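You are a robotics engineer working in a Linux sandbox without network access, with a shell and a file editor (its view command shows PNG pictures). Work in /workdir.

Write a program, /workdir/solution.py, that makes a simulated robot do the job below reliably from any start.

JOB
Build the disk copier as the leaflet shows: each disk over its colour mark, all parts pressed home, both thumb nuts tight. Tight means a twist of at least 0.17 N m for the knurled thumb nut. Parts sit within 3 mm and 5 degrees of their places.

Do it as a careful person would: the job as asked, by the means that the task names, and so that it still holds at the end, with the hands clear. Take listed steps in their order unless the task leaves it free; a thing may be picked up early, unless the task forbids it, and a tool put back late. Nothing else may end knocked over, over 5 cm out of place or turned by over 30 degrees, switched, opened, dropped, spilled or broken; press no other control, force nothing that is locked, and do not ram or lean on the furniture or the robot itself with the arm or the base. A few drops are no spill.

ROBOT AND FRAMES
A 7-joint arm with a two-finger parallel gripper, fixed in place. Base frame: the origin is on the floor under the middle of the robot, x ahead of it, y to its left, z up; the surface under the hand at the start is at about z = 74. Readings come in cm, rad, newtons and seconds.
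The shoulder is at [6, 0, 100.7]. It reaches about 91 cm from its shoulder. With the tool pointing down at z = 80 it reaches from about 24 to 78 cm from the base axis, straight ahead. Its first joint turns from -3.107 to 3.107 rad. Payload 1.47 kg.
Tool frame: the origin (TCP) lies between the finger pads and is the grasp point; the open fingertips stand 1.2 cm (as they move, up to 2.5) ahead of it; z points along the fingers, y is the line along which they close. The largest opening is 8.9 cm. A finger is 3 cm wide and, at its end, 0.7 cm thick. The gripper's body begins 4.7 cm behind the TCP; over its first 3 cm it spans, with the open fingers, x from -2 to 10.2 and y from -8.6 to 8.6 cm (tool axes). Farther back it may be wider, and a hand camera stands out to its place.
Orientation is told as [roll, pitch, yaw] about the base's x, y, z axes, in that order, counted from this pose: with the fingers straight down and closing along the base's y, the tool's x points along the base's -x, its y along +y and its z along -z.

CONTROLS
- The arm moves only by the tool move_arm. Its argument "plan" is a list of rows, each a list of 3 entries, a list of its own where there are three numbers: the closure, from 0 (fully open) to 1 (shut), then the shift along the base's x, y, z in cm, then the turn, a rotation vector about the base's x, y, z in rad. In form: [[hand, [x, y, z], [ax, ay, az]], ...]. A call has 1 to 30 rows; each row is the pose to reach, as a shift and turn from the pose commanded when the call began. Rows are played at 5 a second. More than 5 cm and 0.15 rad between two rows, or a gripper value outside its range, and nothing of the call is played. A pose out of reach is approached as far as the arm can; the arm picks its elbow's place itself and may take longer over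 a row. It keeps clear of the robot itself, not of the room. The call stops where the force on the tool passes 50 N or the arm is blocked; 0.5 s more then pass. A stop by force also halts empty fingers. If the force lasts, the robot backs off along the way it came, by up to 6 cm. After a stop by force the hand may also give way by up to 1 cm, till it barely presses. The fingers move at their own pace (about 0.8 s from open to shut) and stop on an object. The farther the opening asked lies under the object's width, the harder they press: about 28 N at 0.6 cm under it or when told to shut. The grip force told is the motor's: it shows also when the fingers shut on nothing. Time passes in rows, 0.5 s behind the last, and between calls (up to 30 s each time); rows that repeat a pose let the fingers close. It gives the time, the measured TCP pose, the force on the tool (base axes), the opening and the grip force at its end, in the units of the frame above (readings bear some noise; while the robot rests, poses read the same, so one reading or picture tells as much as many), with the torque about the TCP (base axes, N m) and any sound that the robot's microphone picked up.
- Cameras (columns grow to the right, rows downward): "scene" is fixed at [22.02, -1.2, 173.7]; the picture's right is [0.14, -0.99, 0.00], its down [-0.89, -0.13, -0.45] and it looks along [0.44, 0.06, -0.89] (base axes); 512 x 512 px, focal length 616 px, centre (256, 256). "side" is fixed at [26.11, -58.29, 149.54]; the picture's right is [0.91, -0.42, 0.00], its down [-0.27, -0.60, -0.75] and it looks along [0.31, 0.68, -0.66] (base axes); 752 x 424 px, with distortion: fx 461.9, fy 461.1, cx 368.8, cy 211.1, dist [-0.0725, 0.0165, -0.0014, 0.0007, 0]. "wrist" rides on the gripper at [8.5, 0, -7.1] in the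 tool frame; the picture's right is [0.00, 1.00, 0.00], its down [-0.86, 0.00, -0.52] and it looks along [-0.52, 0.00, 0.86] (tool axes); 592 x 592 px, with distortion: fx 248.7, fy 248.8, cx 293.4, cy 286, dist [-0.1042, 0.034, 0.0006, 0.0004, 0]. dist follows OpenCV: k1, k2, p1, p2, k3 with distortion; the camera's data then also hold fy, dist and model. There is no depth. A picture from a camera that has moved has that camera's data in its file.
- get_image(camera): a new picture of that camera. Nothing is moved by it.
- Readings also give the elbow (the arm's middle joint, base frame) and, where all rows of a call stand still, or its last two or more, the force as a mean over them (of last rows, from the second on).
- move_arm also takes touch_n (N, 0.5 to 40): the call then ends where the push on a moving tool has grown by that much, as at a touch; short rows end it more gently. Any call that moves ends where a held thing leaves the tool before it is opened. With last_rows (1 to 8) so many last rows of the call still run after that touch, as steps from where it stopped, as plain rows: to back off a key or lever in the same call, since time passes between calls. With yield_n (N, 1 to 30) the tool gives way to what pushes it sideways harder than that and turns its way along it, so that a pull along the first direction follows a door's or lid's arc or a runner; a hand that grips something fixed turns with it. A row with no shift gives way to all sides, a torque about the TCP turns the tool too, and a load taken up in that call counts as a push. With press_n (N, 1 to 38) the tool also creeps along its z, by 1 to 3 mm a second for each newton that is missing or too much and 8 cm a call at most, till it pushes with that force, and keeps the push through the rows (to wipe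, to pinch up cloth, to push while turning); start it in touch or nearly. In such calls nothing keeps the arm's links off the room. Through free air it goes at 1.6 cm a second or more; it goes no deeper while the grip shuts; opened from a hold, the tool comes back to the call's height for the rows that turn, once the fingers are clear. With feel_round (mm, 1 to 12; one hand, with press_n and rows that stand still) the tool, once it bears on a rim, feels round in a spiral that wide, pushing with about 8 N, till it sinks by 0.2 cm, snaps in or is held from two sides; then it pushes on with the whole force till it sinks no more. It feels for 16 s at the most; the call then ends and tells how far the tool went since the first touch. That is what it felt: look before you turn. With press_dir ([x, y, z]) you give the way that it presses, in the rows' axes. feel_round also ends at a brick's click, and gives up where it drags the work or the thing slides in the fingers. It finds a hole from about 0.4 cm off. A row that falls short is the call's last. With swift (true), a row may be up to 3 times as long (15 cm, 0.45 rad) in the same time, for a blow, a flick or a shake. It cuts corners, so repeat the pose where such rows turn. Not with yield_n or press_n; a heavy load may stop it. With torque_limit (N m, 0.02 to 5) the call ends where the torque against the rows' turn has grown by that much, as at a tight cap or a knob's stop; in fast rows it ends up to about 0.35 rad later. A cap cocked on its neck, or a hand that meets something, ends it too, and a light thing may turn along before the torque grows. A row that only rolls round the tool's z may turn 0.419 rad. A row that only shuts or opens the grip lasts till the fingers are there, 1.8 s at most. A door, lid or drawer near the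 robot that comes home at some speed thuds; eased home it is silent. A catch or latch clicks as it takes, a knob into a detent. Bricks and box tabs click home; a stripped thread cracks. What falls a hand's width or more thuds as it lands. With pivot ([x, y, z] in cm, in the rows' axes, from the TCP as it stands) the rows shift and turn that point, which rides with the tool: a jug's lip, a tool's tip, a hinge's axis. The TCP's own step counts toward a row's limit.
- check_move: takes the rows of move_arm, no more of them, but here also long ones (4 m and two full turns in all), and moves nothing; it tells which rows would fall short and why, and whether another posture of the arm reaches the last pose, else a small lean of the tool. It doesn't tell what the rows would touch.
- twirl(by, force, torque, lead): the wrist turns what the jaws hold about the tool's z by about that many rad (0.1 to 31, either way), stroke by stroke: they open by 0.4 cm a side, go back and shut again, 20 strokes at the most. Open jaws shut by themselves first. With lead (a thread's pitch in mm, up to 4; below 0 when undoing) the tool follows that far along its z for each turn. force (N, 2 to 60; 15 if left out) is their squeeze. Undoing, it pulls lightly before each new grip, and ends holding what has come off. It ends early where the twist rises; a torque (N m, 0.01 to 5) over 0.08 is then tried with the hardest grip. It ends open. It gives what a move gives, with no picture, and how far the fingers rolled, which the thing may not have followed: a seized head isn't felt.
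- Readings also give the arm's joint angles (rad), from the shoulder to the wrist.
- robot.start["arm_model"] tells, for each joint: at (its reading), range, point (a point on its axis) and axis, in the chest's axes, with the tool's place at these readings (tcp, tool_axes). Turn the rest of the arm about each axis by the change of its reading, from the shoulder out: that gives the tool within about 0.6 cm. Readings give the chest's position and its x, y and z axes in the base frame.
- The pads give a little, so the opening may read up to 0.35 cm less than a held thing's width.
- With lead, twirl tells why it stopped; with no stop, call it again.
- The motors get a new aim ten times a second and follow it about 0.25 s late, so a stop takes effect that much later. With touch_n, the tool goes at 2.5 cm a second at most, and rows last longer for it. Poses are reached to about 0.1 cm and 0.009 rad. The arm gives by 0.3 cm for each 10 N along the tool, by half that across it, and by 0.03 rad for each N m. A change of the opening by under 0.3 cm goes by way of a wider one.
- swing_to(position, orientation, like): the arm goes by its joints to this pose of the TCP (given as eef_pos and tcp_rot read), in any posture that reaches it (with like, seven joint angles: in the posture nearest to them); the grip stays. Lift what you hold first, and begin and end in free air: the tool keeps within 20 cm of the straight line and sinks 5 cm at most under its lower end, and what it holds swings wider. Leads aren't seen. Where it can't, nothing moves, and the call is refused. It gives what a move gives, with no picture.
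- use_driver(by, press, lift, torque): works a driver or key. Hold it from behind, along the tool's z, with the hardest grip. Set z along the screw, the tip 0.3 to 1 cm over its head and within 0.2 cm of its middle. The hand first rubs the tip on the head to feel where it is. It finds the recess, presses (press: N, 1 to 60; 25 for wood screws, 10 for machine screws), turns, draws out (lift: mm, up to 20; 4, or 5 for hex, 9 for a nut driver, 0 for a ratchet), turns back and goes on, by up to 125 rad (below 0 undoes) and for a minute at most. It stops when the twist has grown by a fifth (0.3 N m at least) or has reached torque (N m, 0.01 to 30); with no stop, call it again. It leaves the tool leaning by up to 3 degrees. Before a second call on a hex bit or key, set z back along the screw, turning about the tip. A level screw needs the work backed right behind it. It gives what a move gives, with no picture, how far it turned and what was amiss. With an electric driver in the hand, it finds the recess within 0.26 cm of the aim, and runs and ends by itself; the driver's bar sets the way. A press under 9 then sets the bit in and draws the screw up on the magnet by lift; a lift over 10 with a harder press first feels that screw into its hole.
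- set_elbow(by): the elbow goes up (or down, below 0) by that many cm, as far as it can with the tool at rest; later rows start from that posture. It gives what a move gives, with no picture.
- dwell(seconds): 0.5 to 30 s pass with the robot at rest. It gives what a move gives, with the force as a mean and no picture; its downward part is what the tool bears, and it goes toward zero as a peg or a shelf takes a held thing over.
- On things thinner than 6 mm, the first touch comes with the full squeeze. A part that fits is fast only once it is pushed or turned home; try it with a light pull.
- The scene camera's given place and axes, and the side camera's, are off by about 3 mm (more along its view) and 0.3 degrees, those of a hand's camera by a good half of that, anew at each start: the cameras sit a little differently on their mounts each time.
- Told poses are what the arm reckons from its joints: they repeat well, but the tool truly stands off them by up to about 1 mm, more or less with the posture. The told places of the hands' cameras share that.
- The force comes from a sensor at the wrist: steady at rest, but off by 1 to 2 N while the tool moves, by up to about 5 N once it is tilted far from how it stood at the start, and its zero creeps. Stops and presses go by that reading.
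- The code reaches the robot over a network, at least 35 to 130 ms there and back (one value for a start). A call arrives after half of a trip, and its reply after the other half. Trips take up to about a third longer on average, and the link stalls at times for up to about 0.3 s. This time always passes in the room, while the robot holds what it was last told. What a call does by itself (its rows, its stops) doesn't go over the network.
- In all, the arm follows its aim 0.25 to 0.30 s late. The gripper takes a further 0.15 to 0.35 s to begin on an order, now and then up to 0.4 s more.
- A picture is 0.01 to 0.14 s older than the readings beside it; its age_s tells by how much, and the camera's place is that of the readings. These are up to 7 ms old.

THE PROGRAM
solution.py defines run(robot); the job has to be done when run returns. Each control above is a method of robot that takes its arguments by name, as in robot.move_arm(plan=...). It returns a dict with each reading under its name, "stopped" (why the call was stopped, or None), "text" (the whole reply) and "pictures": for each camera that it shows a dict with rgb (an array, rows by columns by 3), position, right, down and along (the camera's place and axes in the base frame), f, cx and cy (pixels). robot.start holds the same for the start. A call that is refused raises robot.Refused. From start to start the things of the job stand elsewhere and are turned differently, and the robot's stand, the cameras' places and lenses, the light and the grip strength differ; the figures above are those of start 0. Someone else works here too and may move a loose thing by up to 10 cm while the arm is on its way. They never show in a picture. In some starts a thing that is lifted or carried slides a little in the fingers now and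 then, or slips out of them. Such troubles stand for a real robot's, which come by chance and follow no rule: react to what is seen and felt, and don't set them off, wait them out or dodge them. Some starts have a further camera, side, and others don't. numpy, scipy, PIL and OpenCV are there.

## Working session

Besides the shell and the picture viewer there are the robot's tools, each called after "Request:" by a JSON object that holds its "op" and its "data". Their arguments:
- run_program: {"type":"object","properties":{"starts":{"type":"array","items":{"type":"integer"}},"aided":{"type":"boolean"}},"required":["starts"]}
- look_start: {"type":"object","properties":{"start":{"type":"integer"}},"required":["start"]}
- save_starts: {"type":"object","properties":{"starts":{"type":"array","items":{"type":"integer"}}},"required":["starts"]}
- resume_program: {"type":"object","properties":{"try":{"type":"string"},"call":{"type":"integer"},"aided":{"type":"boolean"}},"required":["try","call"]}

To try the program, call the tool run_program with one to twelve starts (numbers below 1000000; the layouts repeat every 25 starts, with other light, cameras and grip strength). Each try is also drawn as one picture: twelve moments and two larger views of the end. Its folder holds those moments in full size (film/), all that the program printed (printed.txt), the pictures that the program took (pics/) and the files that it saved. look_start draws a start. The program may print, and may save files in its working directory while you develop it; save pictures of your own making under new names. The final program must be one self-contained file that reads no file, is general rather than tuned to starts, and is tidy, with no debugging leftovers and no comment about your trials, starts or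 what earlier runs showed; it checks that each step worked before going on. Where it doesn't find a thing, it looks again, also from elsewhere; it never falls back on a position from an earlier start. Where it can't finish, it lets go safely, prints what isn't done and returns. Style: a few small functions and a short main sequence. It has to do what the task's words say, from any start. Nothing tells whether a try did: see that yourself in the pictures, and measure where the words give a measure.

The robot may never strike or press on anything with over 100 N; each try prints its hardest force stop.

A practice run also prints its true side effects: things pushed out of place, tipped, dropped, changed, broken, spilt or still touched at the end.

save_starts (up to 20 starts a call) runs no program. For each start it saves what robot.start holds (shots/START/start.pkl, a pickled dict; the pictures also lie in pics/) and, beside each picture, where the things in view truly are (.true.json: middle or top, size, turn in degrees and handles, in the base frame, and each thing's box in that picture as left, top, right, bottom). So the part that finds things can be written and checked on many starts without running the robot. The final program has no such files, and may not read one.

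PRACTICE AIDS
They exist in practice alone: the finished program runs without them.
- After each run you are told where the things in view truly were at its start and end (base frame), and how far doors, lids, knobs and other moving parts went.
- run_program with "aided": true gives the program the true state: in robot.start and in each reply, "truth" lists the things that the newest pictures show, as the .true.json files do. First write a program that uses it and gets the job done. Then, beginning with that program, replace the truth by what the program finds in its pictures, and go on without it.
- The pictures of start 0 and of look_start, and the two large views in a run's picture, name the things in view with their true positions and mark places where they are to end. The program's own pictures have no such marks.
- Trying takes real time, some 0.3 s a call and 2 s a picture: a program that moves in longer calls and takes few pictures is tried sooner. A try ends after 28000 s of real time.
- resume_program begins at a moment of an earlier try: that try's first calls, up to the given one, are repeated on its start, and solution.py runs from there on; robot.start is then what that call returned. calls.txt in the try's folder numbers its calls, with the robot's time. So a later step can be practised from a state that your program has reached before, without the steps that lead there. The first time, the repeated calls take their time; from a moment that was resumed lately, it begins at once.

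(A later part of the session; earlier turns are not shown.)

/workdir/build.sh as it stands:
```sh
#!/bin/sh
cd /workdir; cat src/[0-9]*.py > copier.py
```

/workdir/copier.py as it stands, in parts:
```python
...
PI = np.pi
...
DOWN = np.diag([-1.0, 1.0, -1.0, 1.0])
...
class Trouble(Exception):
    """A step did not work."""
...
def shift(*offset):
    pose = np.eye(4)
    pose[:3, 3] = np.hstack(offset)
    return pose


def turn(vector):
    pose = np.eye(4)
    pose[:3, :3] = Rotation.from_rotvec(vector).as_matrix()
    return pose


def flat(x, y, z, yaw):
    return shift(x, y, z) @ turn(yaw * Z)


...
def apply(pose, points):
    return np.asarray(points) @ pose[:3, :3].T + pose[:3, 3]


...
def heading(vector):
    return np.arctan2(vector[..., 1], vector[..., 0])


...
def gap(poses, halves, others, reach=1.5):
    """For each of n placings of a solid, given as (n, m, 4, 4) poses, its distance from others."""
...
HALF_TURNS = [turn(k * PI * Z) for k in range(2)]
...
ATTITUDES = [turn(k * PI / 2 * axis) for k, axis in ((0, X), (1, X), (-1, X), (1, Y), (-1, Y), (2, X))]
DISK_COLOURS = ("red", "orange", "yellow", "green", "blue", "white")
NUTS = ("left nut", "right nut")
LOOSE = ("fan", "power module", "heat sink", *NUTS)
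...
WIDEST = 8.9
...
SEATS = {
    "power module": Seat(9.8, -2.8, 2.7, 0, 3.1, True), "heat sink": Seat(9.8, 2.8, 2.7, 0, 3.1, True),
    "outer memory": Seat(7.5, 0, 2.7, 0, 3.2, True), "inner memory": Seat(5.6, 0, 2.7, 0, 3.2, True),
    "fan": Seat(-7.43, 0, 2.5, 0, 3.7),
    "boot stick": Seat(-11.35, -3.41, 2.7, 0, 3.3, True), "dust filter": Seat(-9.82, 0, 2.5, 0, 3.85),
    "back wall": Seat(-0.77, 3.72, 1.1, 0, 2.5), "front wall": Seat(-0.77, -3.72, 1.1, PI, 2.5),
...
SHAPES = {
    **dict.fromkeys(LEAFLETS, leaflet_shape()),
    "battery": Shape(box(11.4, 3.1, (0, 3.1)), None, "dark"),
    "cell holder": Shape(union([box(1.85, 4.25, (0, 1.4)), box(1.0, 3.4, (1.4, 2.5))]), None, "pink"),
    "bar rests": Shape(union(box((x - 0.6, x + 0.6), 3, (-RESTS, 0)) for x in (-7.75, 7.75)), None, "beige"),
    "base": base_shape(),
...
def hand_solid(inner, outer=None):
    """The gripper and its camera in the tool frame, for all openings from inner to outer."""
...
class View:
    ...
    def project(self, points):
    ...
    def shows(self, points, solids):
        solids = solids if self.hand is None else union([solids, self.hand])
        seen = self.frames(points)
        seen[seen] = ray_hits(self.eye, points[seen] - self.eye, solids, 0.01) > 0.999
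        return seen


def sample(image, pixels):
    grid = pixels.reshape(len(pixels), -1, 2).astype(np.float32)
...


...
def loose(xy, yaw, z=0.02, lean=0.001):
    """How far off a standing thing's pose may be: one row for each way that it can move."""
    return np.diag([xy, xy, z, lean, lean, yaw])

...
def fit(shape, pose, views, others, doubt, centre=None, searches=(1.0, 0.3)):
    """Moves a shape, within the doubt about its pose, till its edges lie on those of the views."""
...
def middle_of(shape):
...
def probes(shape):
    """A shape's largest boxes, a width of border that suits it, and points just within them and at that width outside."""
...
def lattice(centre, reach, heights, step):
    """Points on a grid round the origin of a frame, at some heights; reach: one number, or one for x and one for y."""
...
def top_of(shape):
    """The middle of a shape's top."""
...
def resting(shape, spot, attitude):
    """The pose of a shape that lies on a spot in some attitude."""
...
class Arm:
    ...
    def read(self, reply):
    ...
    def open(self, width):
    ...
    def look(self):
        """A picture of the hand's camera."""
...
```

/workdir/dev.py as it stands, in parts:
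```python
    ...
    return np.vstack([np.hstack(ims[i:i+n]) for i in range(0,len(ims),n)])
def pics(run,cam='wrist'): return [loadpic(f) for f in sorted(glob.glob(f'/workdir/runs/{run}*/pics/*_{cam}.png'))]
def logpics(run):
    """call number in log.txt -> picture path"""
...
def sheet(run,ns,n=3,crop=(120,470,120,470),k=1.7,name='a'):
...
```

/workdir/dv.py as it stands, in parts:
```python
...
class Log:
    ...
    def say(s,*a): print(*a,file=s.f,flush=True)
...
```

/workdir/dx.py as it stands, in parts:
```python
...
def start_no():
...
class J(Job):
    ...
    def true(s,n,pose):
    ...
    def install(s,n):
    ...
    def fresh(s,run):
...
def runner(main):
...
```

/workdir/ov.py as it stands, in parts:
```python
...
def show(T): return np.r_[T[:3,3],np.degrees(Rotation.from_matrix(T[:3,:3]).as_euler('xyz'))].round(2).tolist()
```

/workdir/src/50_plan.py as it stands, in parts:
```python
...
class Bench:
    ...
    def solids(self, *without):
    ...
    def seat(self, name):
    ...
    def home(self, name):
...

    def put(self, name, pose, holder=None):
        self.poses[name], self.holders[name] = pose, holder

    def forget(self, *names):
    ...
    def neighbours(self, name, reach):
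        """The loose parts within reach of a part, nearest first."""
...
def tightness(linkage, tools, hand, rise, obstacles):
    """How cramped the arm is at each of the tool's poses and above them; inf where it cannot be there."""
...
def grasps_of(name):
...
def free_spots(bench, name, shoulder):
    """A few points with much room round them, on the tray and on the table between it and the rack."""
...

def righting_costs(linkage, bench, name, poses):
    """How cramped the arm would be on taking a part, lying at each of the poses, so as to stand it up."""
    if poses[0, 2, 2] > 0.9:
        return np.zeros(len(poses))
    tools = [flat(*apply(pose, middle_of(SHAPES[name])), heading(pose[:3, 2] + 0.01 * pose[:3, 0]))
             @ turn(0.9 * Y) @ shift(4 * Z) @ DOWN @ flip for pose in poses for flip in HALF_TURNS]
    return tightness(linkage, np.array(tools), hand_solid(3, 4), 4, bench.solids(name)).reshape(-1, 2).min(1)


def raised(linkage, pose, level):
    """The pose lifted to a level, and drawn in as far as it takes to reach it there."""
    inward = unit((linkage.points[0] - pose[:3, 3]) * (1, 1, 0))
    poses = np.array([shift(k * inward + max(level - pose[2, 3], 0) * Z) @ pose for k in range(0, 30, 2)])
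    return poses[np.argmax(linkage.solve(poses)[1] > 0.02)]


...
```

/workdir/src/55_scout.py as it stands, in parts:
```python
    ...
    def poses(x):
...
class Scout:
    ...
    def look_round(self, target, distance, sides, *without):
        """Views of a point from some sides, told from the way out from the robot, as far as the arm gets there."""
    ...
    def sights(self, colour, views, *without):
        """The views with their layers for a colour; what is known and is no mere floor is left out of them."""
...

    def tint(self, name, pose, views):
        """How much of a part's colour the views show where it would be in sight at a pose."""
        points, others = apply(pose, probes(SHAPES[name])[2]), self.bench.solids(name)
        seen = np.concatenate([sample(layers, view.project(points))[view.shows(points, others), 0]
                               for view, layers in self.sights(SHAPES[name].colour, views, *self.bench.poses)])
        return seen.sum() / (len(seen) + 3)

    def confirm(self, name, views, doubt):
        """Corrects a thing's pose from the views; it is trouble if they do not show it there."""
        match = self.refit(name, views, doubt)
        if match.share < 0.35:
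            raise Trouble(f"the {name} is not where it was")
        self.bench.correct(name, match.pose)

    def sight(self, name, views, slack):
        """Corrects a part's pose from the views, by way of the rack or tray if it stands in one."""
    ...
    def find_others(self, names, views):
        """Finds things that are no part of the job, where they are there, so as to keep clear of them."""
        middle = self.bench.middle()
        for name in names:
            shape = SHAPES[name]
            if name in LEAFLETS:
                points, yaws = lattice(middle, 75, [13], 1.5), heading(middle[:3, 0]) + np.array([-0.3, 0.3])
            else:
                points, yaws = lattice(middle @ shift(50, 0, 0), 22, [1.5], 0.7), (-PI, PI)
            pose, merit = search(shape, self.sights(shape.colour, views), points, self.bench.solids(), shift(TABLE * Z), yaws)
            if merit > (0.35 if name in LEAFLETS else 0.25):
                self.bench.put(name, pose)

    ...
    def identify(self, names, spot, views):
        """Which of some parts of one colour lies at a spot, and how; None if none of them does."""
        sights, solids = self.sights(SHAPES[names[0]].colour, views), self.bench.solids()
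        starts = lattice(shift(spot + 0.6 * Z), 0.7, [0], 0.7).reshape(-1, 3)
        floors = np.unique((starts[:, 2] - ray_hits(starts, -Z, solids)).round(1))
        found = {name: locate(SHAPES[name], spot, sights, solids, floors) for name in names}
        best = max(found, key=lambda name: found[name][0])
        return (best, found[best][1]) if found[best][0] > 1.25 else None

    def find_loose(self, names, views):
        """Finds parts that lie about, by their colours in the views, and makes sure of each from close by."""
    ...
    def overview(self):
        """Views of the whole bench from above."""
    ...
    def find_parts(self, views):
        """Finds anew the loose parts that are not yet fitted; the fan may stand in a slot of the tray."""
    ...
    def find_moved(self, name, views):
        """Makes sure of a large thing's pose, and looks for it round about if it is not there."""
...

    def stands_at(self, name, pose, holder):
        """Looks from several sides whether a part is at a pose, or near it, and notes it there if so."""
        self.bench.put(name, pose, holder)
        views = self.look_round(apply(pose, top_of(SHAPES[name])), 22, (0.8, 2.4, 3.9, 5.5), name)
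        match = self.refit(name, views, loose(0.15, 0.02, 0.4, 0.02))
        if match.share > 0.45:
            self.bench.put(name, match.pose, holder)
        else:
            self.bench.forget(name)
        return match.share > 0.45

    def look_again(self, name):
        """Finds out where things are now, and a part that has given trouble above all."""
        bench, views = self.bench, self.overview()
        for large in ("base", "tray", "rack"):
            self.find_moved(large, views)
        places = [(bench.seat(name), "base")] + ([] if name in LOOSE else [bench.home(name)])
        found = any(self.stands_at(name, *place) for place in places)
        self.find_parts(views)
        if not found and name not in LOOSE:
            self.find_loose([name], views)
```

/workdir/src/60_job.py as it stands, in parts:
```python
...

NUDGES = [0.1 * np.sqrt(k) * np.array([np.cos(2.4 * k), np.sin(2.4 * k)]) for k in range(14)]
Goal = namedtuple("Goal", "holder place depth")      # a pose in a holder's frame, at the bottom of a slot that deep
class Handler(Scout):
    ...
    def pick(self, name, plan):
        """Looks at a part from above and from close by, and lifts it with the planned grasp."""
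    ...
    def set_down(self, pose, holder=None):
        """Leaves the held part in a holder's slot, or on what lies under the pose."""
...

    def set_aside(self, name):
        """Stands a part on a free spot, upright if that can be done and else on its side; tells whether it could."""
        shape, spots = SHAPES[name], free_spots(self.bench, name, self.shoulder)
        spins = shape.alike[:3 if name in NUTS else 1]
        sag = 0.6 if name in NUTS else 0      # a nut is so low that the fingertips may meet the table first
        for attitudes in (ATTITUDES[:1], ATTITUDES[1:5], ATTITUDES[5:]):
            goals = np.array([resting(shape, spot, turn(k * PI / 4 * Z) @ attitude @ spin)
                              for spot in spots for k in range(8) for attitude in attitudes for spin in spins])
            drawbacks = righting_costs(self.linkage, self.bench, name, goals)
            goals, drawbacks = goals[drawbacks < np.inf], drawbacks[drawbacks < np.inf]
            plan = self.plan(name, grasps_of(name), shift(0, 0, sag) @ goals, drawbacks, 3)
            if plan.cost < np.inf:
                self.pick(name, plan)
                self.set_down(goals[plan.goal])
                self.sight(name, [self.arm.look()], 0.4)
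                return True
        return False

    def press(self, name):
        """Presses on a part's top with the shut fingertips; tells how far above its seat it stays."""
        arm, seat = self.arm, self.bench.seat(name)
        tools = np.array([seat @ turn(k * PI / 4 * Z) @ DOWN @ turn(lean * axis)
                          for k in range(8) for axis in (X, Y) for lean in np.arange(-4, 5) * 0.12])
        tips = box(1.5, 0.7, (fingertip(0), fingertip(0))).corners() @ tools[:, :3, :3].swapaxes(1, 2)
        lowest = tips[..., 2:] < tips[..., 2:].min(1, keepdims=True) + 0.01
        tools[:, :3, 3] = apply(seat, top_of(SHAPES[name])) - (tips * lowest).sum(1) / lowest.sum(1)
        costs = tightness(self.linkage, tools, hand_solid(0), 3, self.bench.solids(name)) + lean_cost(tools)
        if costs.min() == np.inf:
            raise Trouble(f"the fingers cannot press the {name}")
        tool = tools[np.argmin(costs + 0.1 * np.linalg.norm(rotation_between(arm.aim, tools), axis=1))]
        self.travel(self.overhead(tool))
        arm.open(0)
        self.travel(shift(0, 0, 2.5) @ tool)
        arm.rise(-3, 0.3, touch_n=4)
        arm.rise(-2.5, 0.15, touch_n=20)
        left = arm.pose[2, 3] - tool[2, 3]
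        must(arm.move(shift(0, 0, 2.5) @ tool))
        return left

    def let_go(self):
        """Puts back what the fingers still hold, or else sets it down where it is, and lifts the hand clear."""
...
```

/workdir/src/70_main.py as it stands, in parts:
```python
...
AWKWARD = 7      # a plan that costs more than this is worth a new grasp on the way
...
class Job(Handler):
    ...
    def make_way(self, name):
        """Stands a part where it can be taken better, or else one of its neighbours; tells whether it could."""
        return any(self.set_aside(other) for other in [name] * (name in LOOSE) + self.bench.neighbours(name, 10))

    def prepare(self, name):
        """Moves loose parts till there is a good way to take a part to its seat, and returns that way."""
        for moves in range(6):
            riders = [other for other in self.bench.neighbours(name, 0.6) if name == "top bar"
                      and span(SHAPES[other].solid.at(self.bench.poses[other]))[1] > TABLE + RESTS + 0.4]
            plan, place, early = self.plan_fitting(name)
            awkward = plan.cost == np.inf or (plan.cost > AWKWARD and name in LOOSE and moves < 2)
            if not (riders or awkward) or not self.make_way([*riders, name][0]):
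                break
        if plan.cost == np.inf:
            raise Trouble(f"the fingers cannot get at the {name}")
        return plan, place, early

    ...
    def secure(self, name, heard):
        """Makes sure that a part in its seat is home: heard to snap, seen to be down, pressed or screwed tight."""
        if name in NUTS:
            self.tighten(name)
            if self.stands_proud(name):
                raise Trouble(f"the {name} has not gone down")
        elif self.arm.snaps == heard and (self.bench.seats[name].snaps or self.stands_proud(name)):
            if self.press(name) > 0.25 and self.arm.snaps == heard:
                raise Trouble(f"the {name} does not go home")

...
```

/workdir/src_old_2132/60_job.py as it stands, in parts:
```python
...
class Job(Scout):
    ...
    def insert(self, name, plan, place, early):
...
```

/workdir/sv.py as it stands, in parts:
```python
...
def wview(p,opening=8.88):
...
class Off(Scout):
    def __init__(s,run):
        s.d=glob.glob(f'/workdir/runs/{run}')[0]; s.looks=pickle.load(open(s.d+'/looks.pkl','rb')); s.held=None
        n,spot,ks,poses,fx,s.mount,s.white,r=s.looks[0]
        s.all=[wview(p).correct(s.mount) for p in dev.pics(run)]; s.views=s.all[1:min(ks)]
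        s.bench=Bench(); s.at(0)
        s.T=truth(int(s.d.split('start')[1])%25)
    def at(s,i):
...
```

```bash
cd /workdir && grep -h "^pressed" runs/02*/log.txt | awk '{printf "%.2f ",$2}'; echo; for d in runs/02[03]_*; do grep -A2 "^PROUD" $d/log.txt | grep "^refit" ; done | sed 's/\[\([^]]*\)\]/|\1|/' | awk -F'|' '{split($3,a," "); split($2,b,","); n=$1; S[n]=S[n] " " a[1] "(" b[3] ")"} END{for(n in S) print n S[n]}' | sed 's/( /(/g'; python - <<'EOF'
import sys; sys.path.insert(0,'/workdir')
import dev
L=dev.logpics('023_start327'); log=open('/workdir/runs/023_start327/log.txt').read().split('\n')
i=[k for k,l in enumerate(log) if l.startswith('STEP outer mem')][0]
ns=[int(l.split()[0][1:]) for l in log[i:i+40] if ' pic ' in l][:4]
dev.sheet('023_start327',ns,n=2,crop=(130,430,140,440),k=1.7)
EOF
```

```text
-0.06 0.05 0.00 -0.01 0.05 0.08 -0.03 -0.01 0.08 -0.13 -0.12 -0.03 -0.12 -0.03 0.00 -0.01 0.02 0.03 -0.06 -0.00 
refit left nut  0.88(0.05) 0.89(-0.01) 0.96(-0.05) 0.95(-0.08) 0.86(0.0) 0.9(0.05) 0.95(-0.03) 0.83(0.04) 0.9(-0.08) 0.95(-0.07) 0.92(0.04) 0.91(-0.05) 0.9(0.02)
refit front wall  0.76(-0.03) 0.62(-0.05) 0.77(-0.05) 0.71(-0.12) 0.54(-0.2) 0.8(-0.12) 0.73(-0.2) 0.44(-0.08) 0.57(-0.02) 0.8(-0.18) 0.61(-0.08) 0.58(-0.04) 0.72(-0.06) 0.7(-0.18) 0.71(-0.11) 0.64(-0.14)
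refit back wall  0.64(-0.05) 0.64(-0.13) 0.57(-0.07) 0.71(-0.06) 0.6(-0.04) 0.62(-0.05) 0.66(-0.13) 0.46(-0.07) 0.54(-0.14) 0.45(0.66) 0.57(-0.19) 0.7(-0.14) 0.49(-0.15) 0.66(-0.16) 0.82(-0.15) 0.51(-0.09)
refit dust filter  0.74(-0.01) 0.84(-0.02) 0.8(-0.03) 0.79(-0.0) 0.79(-0.05) 0.83(0.02) 0.8(-0.06) 0.77(-0.05) 0.76(-0.03) 0.77(-0.04) 0.75(-0.08) 0.75(-0.03) 0.81(-0.03) 0.83(-0.05) 0.82(-0.03) 0.77(-0.01)
refit top bar  0.78(0.01) 0.89(0.01) 0.87(0.05) 0.75(-0.03) 0.82(-0.01) 0.81(0.01) 0.87(0.03) 0.85(0.03) 0.78(0.01) 0.78(-0.04) 0.82(-0.02) 0.77(-0.01) 0.84(0.02) 0.87(0.02)
refit right nut  0.95(-0.05) 0.92(-0.07) 0.91(0.03) 0.92(-0.02) 0.94(-0.06) 0.92(-0.01) 0.94(-0.11) 0.87(0.0) 0.9(-0.08) 0.95(-0.05) 0.97(-0.14) 0.91(0.0)
refit fan  0.51(-0.11) 0.8(-0.01) 0.6(-0.05) 0.58(-0.14) 0.62(-0.08) 0.66(-0.09) 0.8(-0.05) 0.57(-0.14) 0.55(-0.13) 0.67(-0.08) 0.53(-0.05) 0.64(-0.09) 0.64(-0.11) 0.64(-0.11) 0.59(-0.12) 0.51(-0.03)
```

View /workdir/v/a.png

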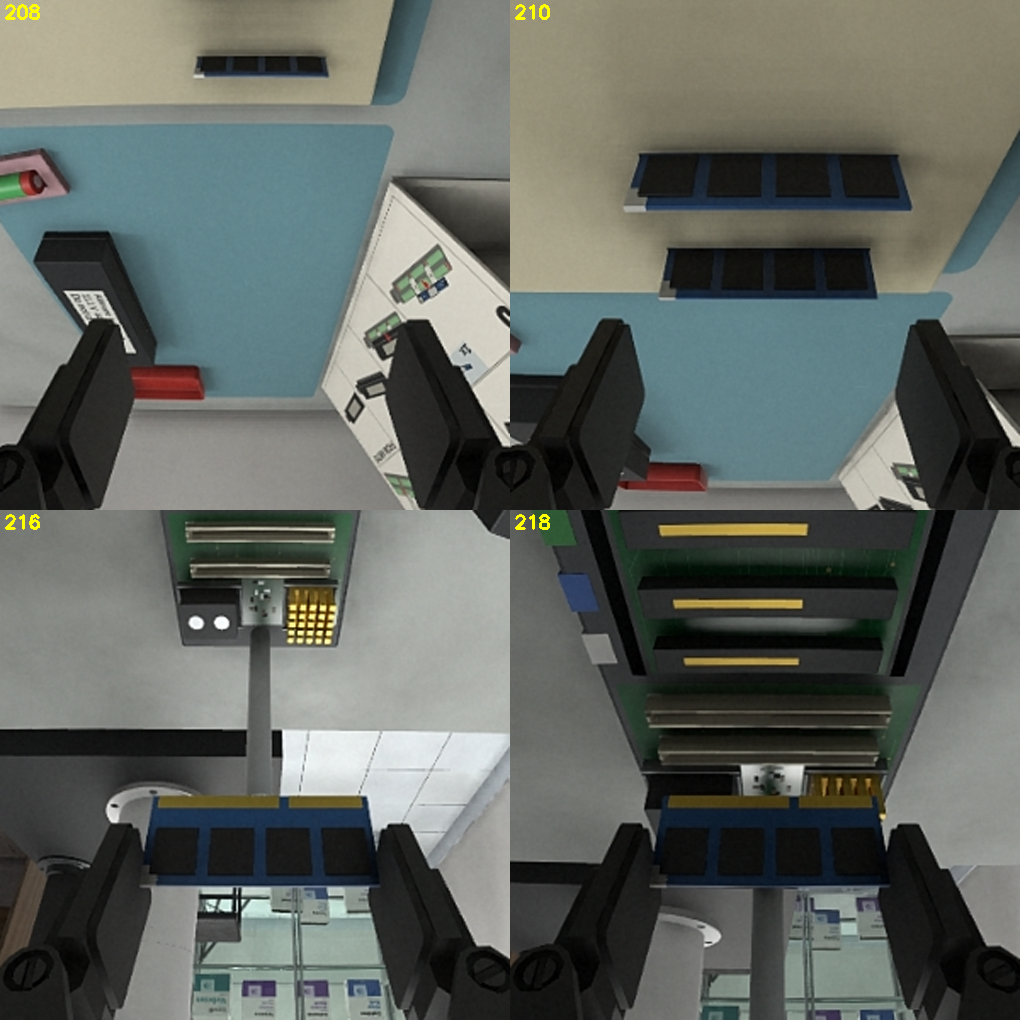

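```bash
cd /workdir && cp -r src src_old_0230 && python - <<'EOF'
def sub(p,a,b):
    s=open(p).read(); assert s.count(a)==1,(p,a,s.count(a)); open(p,'w').write(s.replace(a,b))
def between(p,a,b,new):
    s=open(p).read(); i=s.index(a); j=s.index(b,i) if b else len(s); open(p,'w').write(s[:i]+new+s[j:])
between('src/60_job.py',"    def set_aside(self, name):","    def press(self, name):",'''    def set_aside(self, name):
        """Leaves a part in its slot, or else on a free spot, upright if that can be done; tells whether it could."""
        sag = 0.6 if name in NUTS else 0      # a nut is so low that the fingertips may meet the table first
        for goals, holder in resting_places(self.bench, name, self.shoulder):
            drawbacks = np.zeros(len(goals)) if holder else righting_costs(self.linkage, self.bench, name, goals)
            goals, drawbacks = goals[drawbacks < np.inf], drawbacks[drawbacks < np.inf]
            plan = self.plan(name, grasps_of(name), shift(0, 0, sag) @ goals, drawbacks, 3)
            if plan.cost < np.inf:
                self.pick(name, plan)
                self.set_down(goals[plan.goal], holder)
                self.sight(name, [self.arm.look()], 0.4)
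                return True
        return False

''')
between('src/50_plan.py',"def righting_costs(","def raised(",'''def steady(shape, attitude):
    """Whether a shape stays as it is laid down in an attitude."""
    corners = apply(attitude, shape.solid.corners() - middle_of(shape))
    feet = corners[corners[:, 2] < corners[:, 2].min() + 0.1, :2]
    return min(feet.max(0).min(), -feet.min(0).max()) > 0.45


def resting_places(bench, name, shoulder):
    """Groups of poses in which a part may be left, with their holder: its slot, upright, on its side, upside down."""
    shape = SHAPES[name]
    if name in bench.slots:
        pose, holder = bench.home(name)
        yield pose @ np.array(shape.alike), holder
    spots, spins = free_spots(bench, name, shoulder), shape.alike[:3 if name in NUTS else 1]
    for attitudes in (ATTITUDES[:1], ATTITUDES[1:5], ATTITUDES[5:]):
        ways = [turn(k * PI / 4 * Z) @ attitude @ spin
                for attitude in attitudes if steady(shape, attitude) for spin in spins for k in range(8)]
        if ways:
            yield np.array([resting(shape, spot, way) for spot in spots for way in ways]), None


def righting_costs(linkage, bench, name, poses):
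    """How cramped the arm would be on taking a part from each of the poses so as to stand it up; inf where it has no room."""
    shape, obstacles = SHAPES[name], bench.solids(name)
    costs = np.where(gap(shift(0.3 * Z) @ poses[:, None] @ shape.solid.poses, shape.solid.halves, obstacles) > 0.1, 0, np.inf)
    if poses[0, 2, 2] > 0.9:
        return costs
    tools = [flat(*apply(pose, top_of(shape))[:2], apply(pose, middle_of(shape))[2], heading(pose[:3, 2] + 0.01 * pose[:3, 0]))
             @ turn(0.9 * Y) @ shift(4.3 * Z) @ DOWN @ flip for pose in poses for flip in HALF_TURNS]
    return costs + tightness(linkage, np.array(tools), hand_solid(3, 4), 4, obstacles).reshape(-1, 2).min(1)


''')
sub('src/70_main.py','''        return any(self.set_aside(other) for other in [name] * (name in LOOSE) + self.bench.neighbours(name, 10))''',
'''        return any(self.set_aside(other) for other in [name] * self.bench.astray(name) + self.bench.neighbours(name, 10))''')
sub('src/70_main.py',"plan.cost > AWKWARD and name in LOOSE and moves < 2","plan.cost > AWKWARD and self.bench.astray(name) and moves < 2")
sub('src/70_main.py',"if self.press(name) > 0.25 and self.arm.snaps == heard:","if abs(self.press(name)) > 0.25 and self.arm.snaps == heard:")
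sub('src/50_plan.py','''    def put(self, name, pose, holder=None):''','''    def astray(self, name):
        """Whether a part lies about, with no slot or out of it."""
        return name in LOOSE or self.holders[name] is None

    def put(self, name, pose, holder=None):''')
between('src/55_scout.py',"    def tint(self","    def confirm(",'''    def shown_at(self, name, pose, views):
        """The pose, near the given one, at which the views show a part's edges and some of its colour; None if they do not."""
        shape, others = SHAPES[name], self.bench.solids(name)
        match = fit(shape, pose, views, others, loose(0.15, 0.02, 0.4, 0.02))
        points = apply(match.pose, probes(shape)[2])
        tints = np.concatenate([sample(layers, view.project(points))[view.shows(points, others), 0]
                                for view, layers in self.sights(shape.colour, views, *self.bench.poses)])
        return match.pose if match.share > 0.54 and tints.sum() > 0.05 * len(tints) else None

''')
between('src/55_scout.py',"    def stands_at(self",None,'''    def stands_at(self, name, pose, holder):
        """Looks from several sides whether a part is at a pose, or near it, and notes it there if so."""
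        self.bench.put(name, pose, holder)
        views = self.look_round(apply(pose, top_of(SHAPES[name])), 22, (0.8, 2.4, 3.9, 5.5), name)
        self.bench.forget(name)
        pose = self.shown_at(name, pose, views) if views else None
        if pose is not None:
            self.bench.put(name, pose, holder)
        return pose is not None

    def look_again(self, name):
        """Finds out where things are now, and a part that has given trouble above all."""
        bench, views = self.bench, self.overview()
        for large in ("base", "tray", "rack"):
            self.find_moved(large, views)
        places = ([] if name in LOOSE else [bench.home(name)]) + [(bench.seat(name), "base")]
        found = any(self.stands_at(name, *place) for place in places)
        self.find_parts(views)
        if not found and name not in LOOSE:
            self.find_loose([name], views)


''')
sub('src/55_scout.py','''        best = max(found, key=lambda name: found[name][0])
        return (best, found[best][1]) if found[best][0] > 1.25 else None''','''        name = max(found, key=lambda name: found[name][0])
        merit, pose = found[name]
        if merit > 1.25 or name not in LOOSE and merit > 0.9 and self.shown_at(name, pose, views) is not None:
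            return name, pose
        return None''')
EOF
./build.sh; cat > t48.py <<'EOF'
"""offline: edge share of located fallen parts"""
from sv import *
from ov import show
import sys
for r in sys.argv[1:]:
    o=Off(r)
    for i,l in enumerate(o.looks):
        if l[0] in LOOSE: continue
        n,spot,views,res=o.at(i); m=fit(SHAPES[n],res[1],views,o.bench.solids(n),loose(0.15,0.02,0.4,0.02))
        print(r,n,round(res[0],2),show(res[1]),round(m.share,2),o.shown_at(n,res[1],views) is not None,flush=True)
EOF
python t48.py 023_start326 020_start305 023_start343 023_start346 2>&1 | grep -v Warn
```

```text
023_start326 orange disk 1.03 [71.74, 22.78, 75.82, -0.02, -0.07, -90.95] 0.06 False
023_start326 orange disk 1.21 [71.76, 22.77, 75.8, -0.0, -0.01, -90.83] 0.51 False
023_start326 orange disk 0.51 [71.4, 23.54, 85.24, -28.21, 49.97, -109.16] 0.18 False
023_start326 orange disk 1.01 [71.76, 22.77, 75.74, 0.07, 0.07, -90.83] 0.47 False
023_start326 orange disk 1.16 [70.71, 22.18, 76.21, -6.31, -3.48, -89.46] 0.0 False
023_start326 orange disk 0.88 [71.76, 22.82, 76.23, -0.01, 0.22, -91.08] 0.64 True
023_start326 orange disk 1.02 [71.77, 22.75, 75.79, 0.0, -0.01, -90.57] 0.71 True
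023_start326 orange disk 1.32 [71.74, 22.75, 75.8, -0.01, -0.01, -90.63] 0.74 True
020_start305 red disk 1.11 [70.84, 11.22, 79.29, 90.0, 0.0, -87.17] 0.0 False
020_start305 red disk 1.27 [70.83, 11.23, 79.3, 90.0, 0.01, -87.28] 0.36 False
020_start305 red disk 1.15 [70.82, 11.2, 79.28, 89.99, 0.0, -87.6] 0.26 False
020_start305 red disk 1.17 [70.82, 11.22, 79.29, 90.0, 0.0, -87.2] 0.21 False
020_start305 red disk 0.86 [70.94, 11.53, 81.15, 95.23, 12.78, -86.76] 0.21 False
020_start305 red disk 0.67 [63.22, 10.07, 75.8, 0.0, -0.0, 67.68] 0.36 False
020_start305 red disk 0.91 [60.46, 9.83, 79.1, 71.31, 13.79, 92.48] 0.0 False
020_start305 red disk 0.9 [69.02, 9.41, 77.86, -37.2, 18.93, 91.33] 0.29 False
020_start305 red disk 1.1 [70.82, 11.17, 79.32, 90.0, -0.09, -87.55] 0.72 True
020_start305 red disk 0.95 [60.48, 10.69, 79.31, -90.0, 0.01, -87.29] 0.58 True
020_start305 red disk 0.75 [68.78, 10.15, 85.22, -133.4, -21.11, 92.74] 0.33 False
020_start305 red disk 1.19 [70.78, 11.17, 79.33, 89.76, 0.14, -87.52] 0.65 True
020_start305 red disk 1.22 [70.82, 11.21, 79.3, 90.0, 0.01, -87.29] 0.64 True
020_start305 red disk 1.14 [70.82, 11.21, 79.3, 90.0, -0.0, -87.42] 0.64 True
Traceback (most recent call last):
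  File "/workdir/t48.py", line 9, in <module>
    n,spot,views,res=o.at(i); m=fit(SHAPES[n],res[1],views,o.bench.solids(n),loose(0.15,0.02,0.4,0.02))
                     ~~~~^^^
  File "/workdir/sv.py", line 19, in at
    n,spot,ks,poses,fx,_,_,r=s.looks[i]; s.bench.poses=dict(poses); s.bench.poses.setdefault('bar rests',poses['top bar']); return n,spot,[s.all[k] for k in ks],r
                                                                                                         ~~~~~^^^^^^^^^^^
KeyError: 'top bar'
```

```bash
cd /workdir && python - <<'EOF'
s=open('dev.py').read()
s=s.replace("sorted(glob.glob(f'/workdir/runs/{run}*/pics/*_{cam}.png'))]","sorted(glob.glob(f'/workdir/runs/{run}*/pics/*_{cam}.png'),key=lambda f:int(f.split('/')[-1].split('_')[0]))]")
open('dev.py','w').write(s)
s=open('sv.py').read()
s=s.replace("s.bench.poses.setdefault('bar rests',poses['top bar']); ","")
s=s.replace("s.all=[wview(p).correct","s.all=[wview(p,1.0 if k>45 else 8.88).correct").replace("for p in dev.pics(run)]; s.views","for k,p in enumerate(dev.pics(run))]; s.views")
open('sv.py','w').write(s)
EOF
python t48.py 023_start326 020_start305 023_start343 023_start346 2>&1 | grep -v Warn; ls runs/023_start326/pics | grep png | sort -n | sed -n '1,8p;270,280p' | tr '\n' ' '
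```

```text
023_start326 orange disk 1.03 [71.74, 22.78, 75.82, -0.02, -0.07, -90.95] 0.72 True
023_start326 orange disk 1.21 [71.76, 22.77, 75.8, -0.0, -0.01, -90.83] 0.67 True
023_start326 orange disk 0.51 [71.4, 23.54, 85.24, -28.21, 49.97, -109.16] 0.27 False
023_start326 orange disk 1.01 [71.76, 22.77, 75.74, 0.07, 0.07, -90.83] 0.65 True
023_start326 orange disk 1.16 [70.71, 22.18, 76.21, -6.31, -3.48, -89.46] 0.48 False
023_start326 orange disk 0.88 [71.76, 22.82, 76.23, -0.01, 0.22, -91.08] 0.72 True
023_start326 orange disk 1.02 [71.77, 22.75, 75.79, 0.0, -0.01, -90.57] 0.78 True
023_start326 orange disk 1.32 [71.74, 22.75, 75.8, -0.01, -0.01, -90.63] 0.75 True
020_start305 red disk 1.11 [70.84, 11.22, 79.29, 90.0, 0.0, -87.17] 0.74 True
020_start305 red disk 1.27 [70.83, 11.23, 79.3, 90.0, 0.01, -87.28] 0.76 True
020_start305 red disk 1.15 [70.82, 11.2, 79.28, 89.99, 0.0, -87.6] 0.83 True
020_start305 red disk 1.17 [70.82, 11.22, 79.29, 90.0, 0.0, -87.2] 0.76 True
020_start305 red disk 0.86 [70.94, 11.53, 81.15, 95.23, 12.78, -86.76] 0.47 False
020_start305 red disk 0.67 [63.22, 10.07, 75.8, 0.0, -0.0, 67.68] 0.37 False
020_start305 red disk 0.91 [60.46, 9.83, 79.1, 71.31, 13.79, 92.48] 0.51 False
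020_start305 red disk 0.9 [69.02, 9.41, 77.86, -37.2, 18.93, 91.33] 0.57 True
020_start305 red disk 1.1 [70.82, 11.17, 79.32, 90.0, -0.09, -87.55] 0.83 True
020_start305 red disk 0.95 [60.48, 10.69, 79.31, -90.0, 0.01, -87.29] 0.58 True
020_start305 red disk 0.75 [68.78, 10.15, 85.22, -133.4, -21.11, 92.74] 0.41 False
020_start305 red disk 1.19 [70.78, 11.17, 79.33, 89.76, 0.14, -87.52] 0.72 True
020_start305 red disk 1.22 [70.82, 11.21, 79.3, 90.0, 0.01, -87.29] 0.78 True
020_start305 red disk 1.14 [70.82, 11.21, 79.3, 90.0, -0.0, -87.42] 0.79 True
023_start343 top bar 1.51 [69.95, -0.2, 75.25, 0.97, 0.01, -85.16] 0.77 True
023_start346 top bar 1.29 [68.43, -0.52, 75.36, 1.76, 1.06, -89.29] 0.83 True
000_scene.png 000_side.png 000_wrist.png 011_wrist.png 013_wrist.png 017_wrist.png 019_wrist.png 023_wrist.png 1212_wrist.png 1214_wrist.png 1222_wrist.png 1224_wrist.png 1262_wrist.png 
```

```bash
cd /workdir && python - <<'EOF'
def sub(p,a,b):
    s=open(p).read(); assert s.count(a)==1,(p,a,s.count(a)); open(p,'w').write(s.replace(a,b))
p='src/55_scout.py'
sub(p,"def shown_at(self, name, pose, views):","def shown_at(self, name, pose, views, least):")
sub(p,"match.share > 0.54 and","match.share > least and")
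sub(p,"self.shown_at(name, pose, views) if views","self.shown_at(name, pose, views, 0.54) if views")
sub(p,"name not in LOOSE and merit > 0.9 and self.shown_at(name, pose, views) is not None","name not in LOOSE and self.shown_at(name, pose, views, 0.62) is not None")
sub('src/60_job.py',"NUDGES = [0.1 * np.sqrt(k) * np.array([np.cos(2.4 * k), np.sin(2.4 * k)]) for k in range(14)]","NUDGES = [0.075 * np.sqrt(k) * np.array([np.cos(2.4 * k), np.sin(2.4 * k)]) for k in range(22)]")
sub(p,"lattice(middle @ shift(50, 0, 0), 22, [1.5], 0.7), (-PI, PI)","lattice(middle @ shift(50, 0, 0), 22, [1.5], 0.7), (-PI, PI)")
EOF
./build.sh; cat > drops.py <<'EOF'
import sys; sys.path.insert(0,'/workdir')
from dx import *
import warnings; warnings.simplefilter('ignore')
class D(J):
    todrop=set()
    def pick(s,n,plan):
        J.pick(s,n,plan)
        if n in s.todrop:
            s.todrop.discard(n); a=s.arm; k=int(s.rng.integers(1,4)); c=1-(a.opening+0.5)/WIDEST
            rows=[[a.closure if i<k else c,[0,0,min(4.5*(i+1),18.0)],[0,0,0]] for i in range(7)]
            top=raised(s.linkage,a.aim,a.aim[2,3]+18)
            for r in rows: r[1][0],r[1][1]=[float(x) for x in (top-a.aim)[:2,3]*max(0,r[1][2]-9)/18]
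            s.say('DROP',n,k); stopped=a.read(s.R.move_arm(plan=rows)); a.aim=a.pose; a.sure=False
            s.R.move_arm(plan=[[1.0,[0,0,0],[0,0,0]]]*3); a.open(0); a.aim=a.pose
            raise Trouble('dev drop')
    def find_parts(s,views):
        if s.now in LOOSE: J.find_parts(s,views)
    def look_again(s,n):
        s.now=n; J.look_again(s,n); s.say('FOUND',n,show(s.bench.poses[n]),s.bench.holders[n],*s.true(n,s.bench.poses[n]))
def make(A,B,attempts=3):
  def main(R,say):
    n=start_no(); j=D(R); j.rng=np.random.default_rng(n+SEED); j.fresh(f'023_start{n}'); copier.ATTEMPTS=attempts
    plain,dropped=(A if n in (327,333,335,346) else B)
    j.todrop=set(dropped)
    for name in SEATS:
        if name in plain+dropped:
            try: j.install(name); say('RESULT',name,'ok'); print(name,'ok')
            except Trouble as t:
                say('RESULT',name,'FAILED'); print(name,'FAILED')
                try: j.let_go()
                except Trouble: pass
  return runner(main)
SEED=0
EOF
cat > solution.py <<'EOF'
import sys; sys.path.insert(0,'/workdir')
from drops import *
run=make((['back wall','front wall'],[c+' disk' for c in DISK_COLOURS]),([],['outer memory','inner memory','fan','boot stick','dust filter','back wall','front wall']),2)
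EOF
```

```text
(no output)
```

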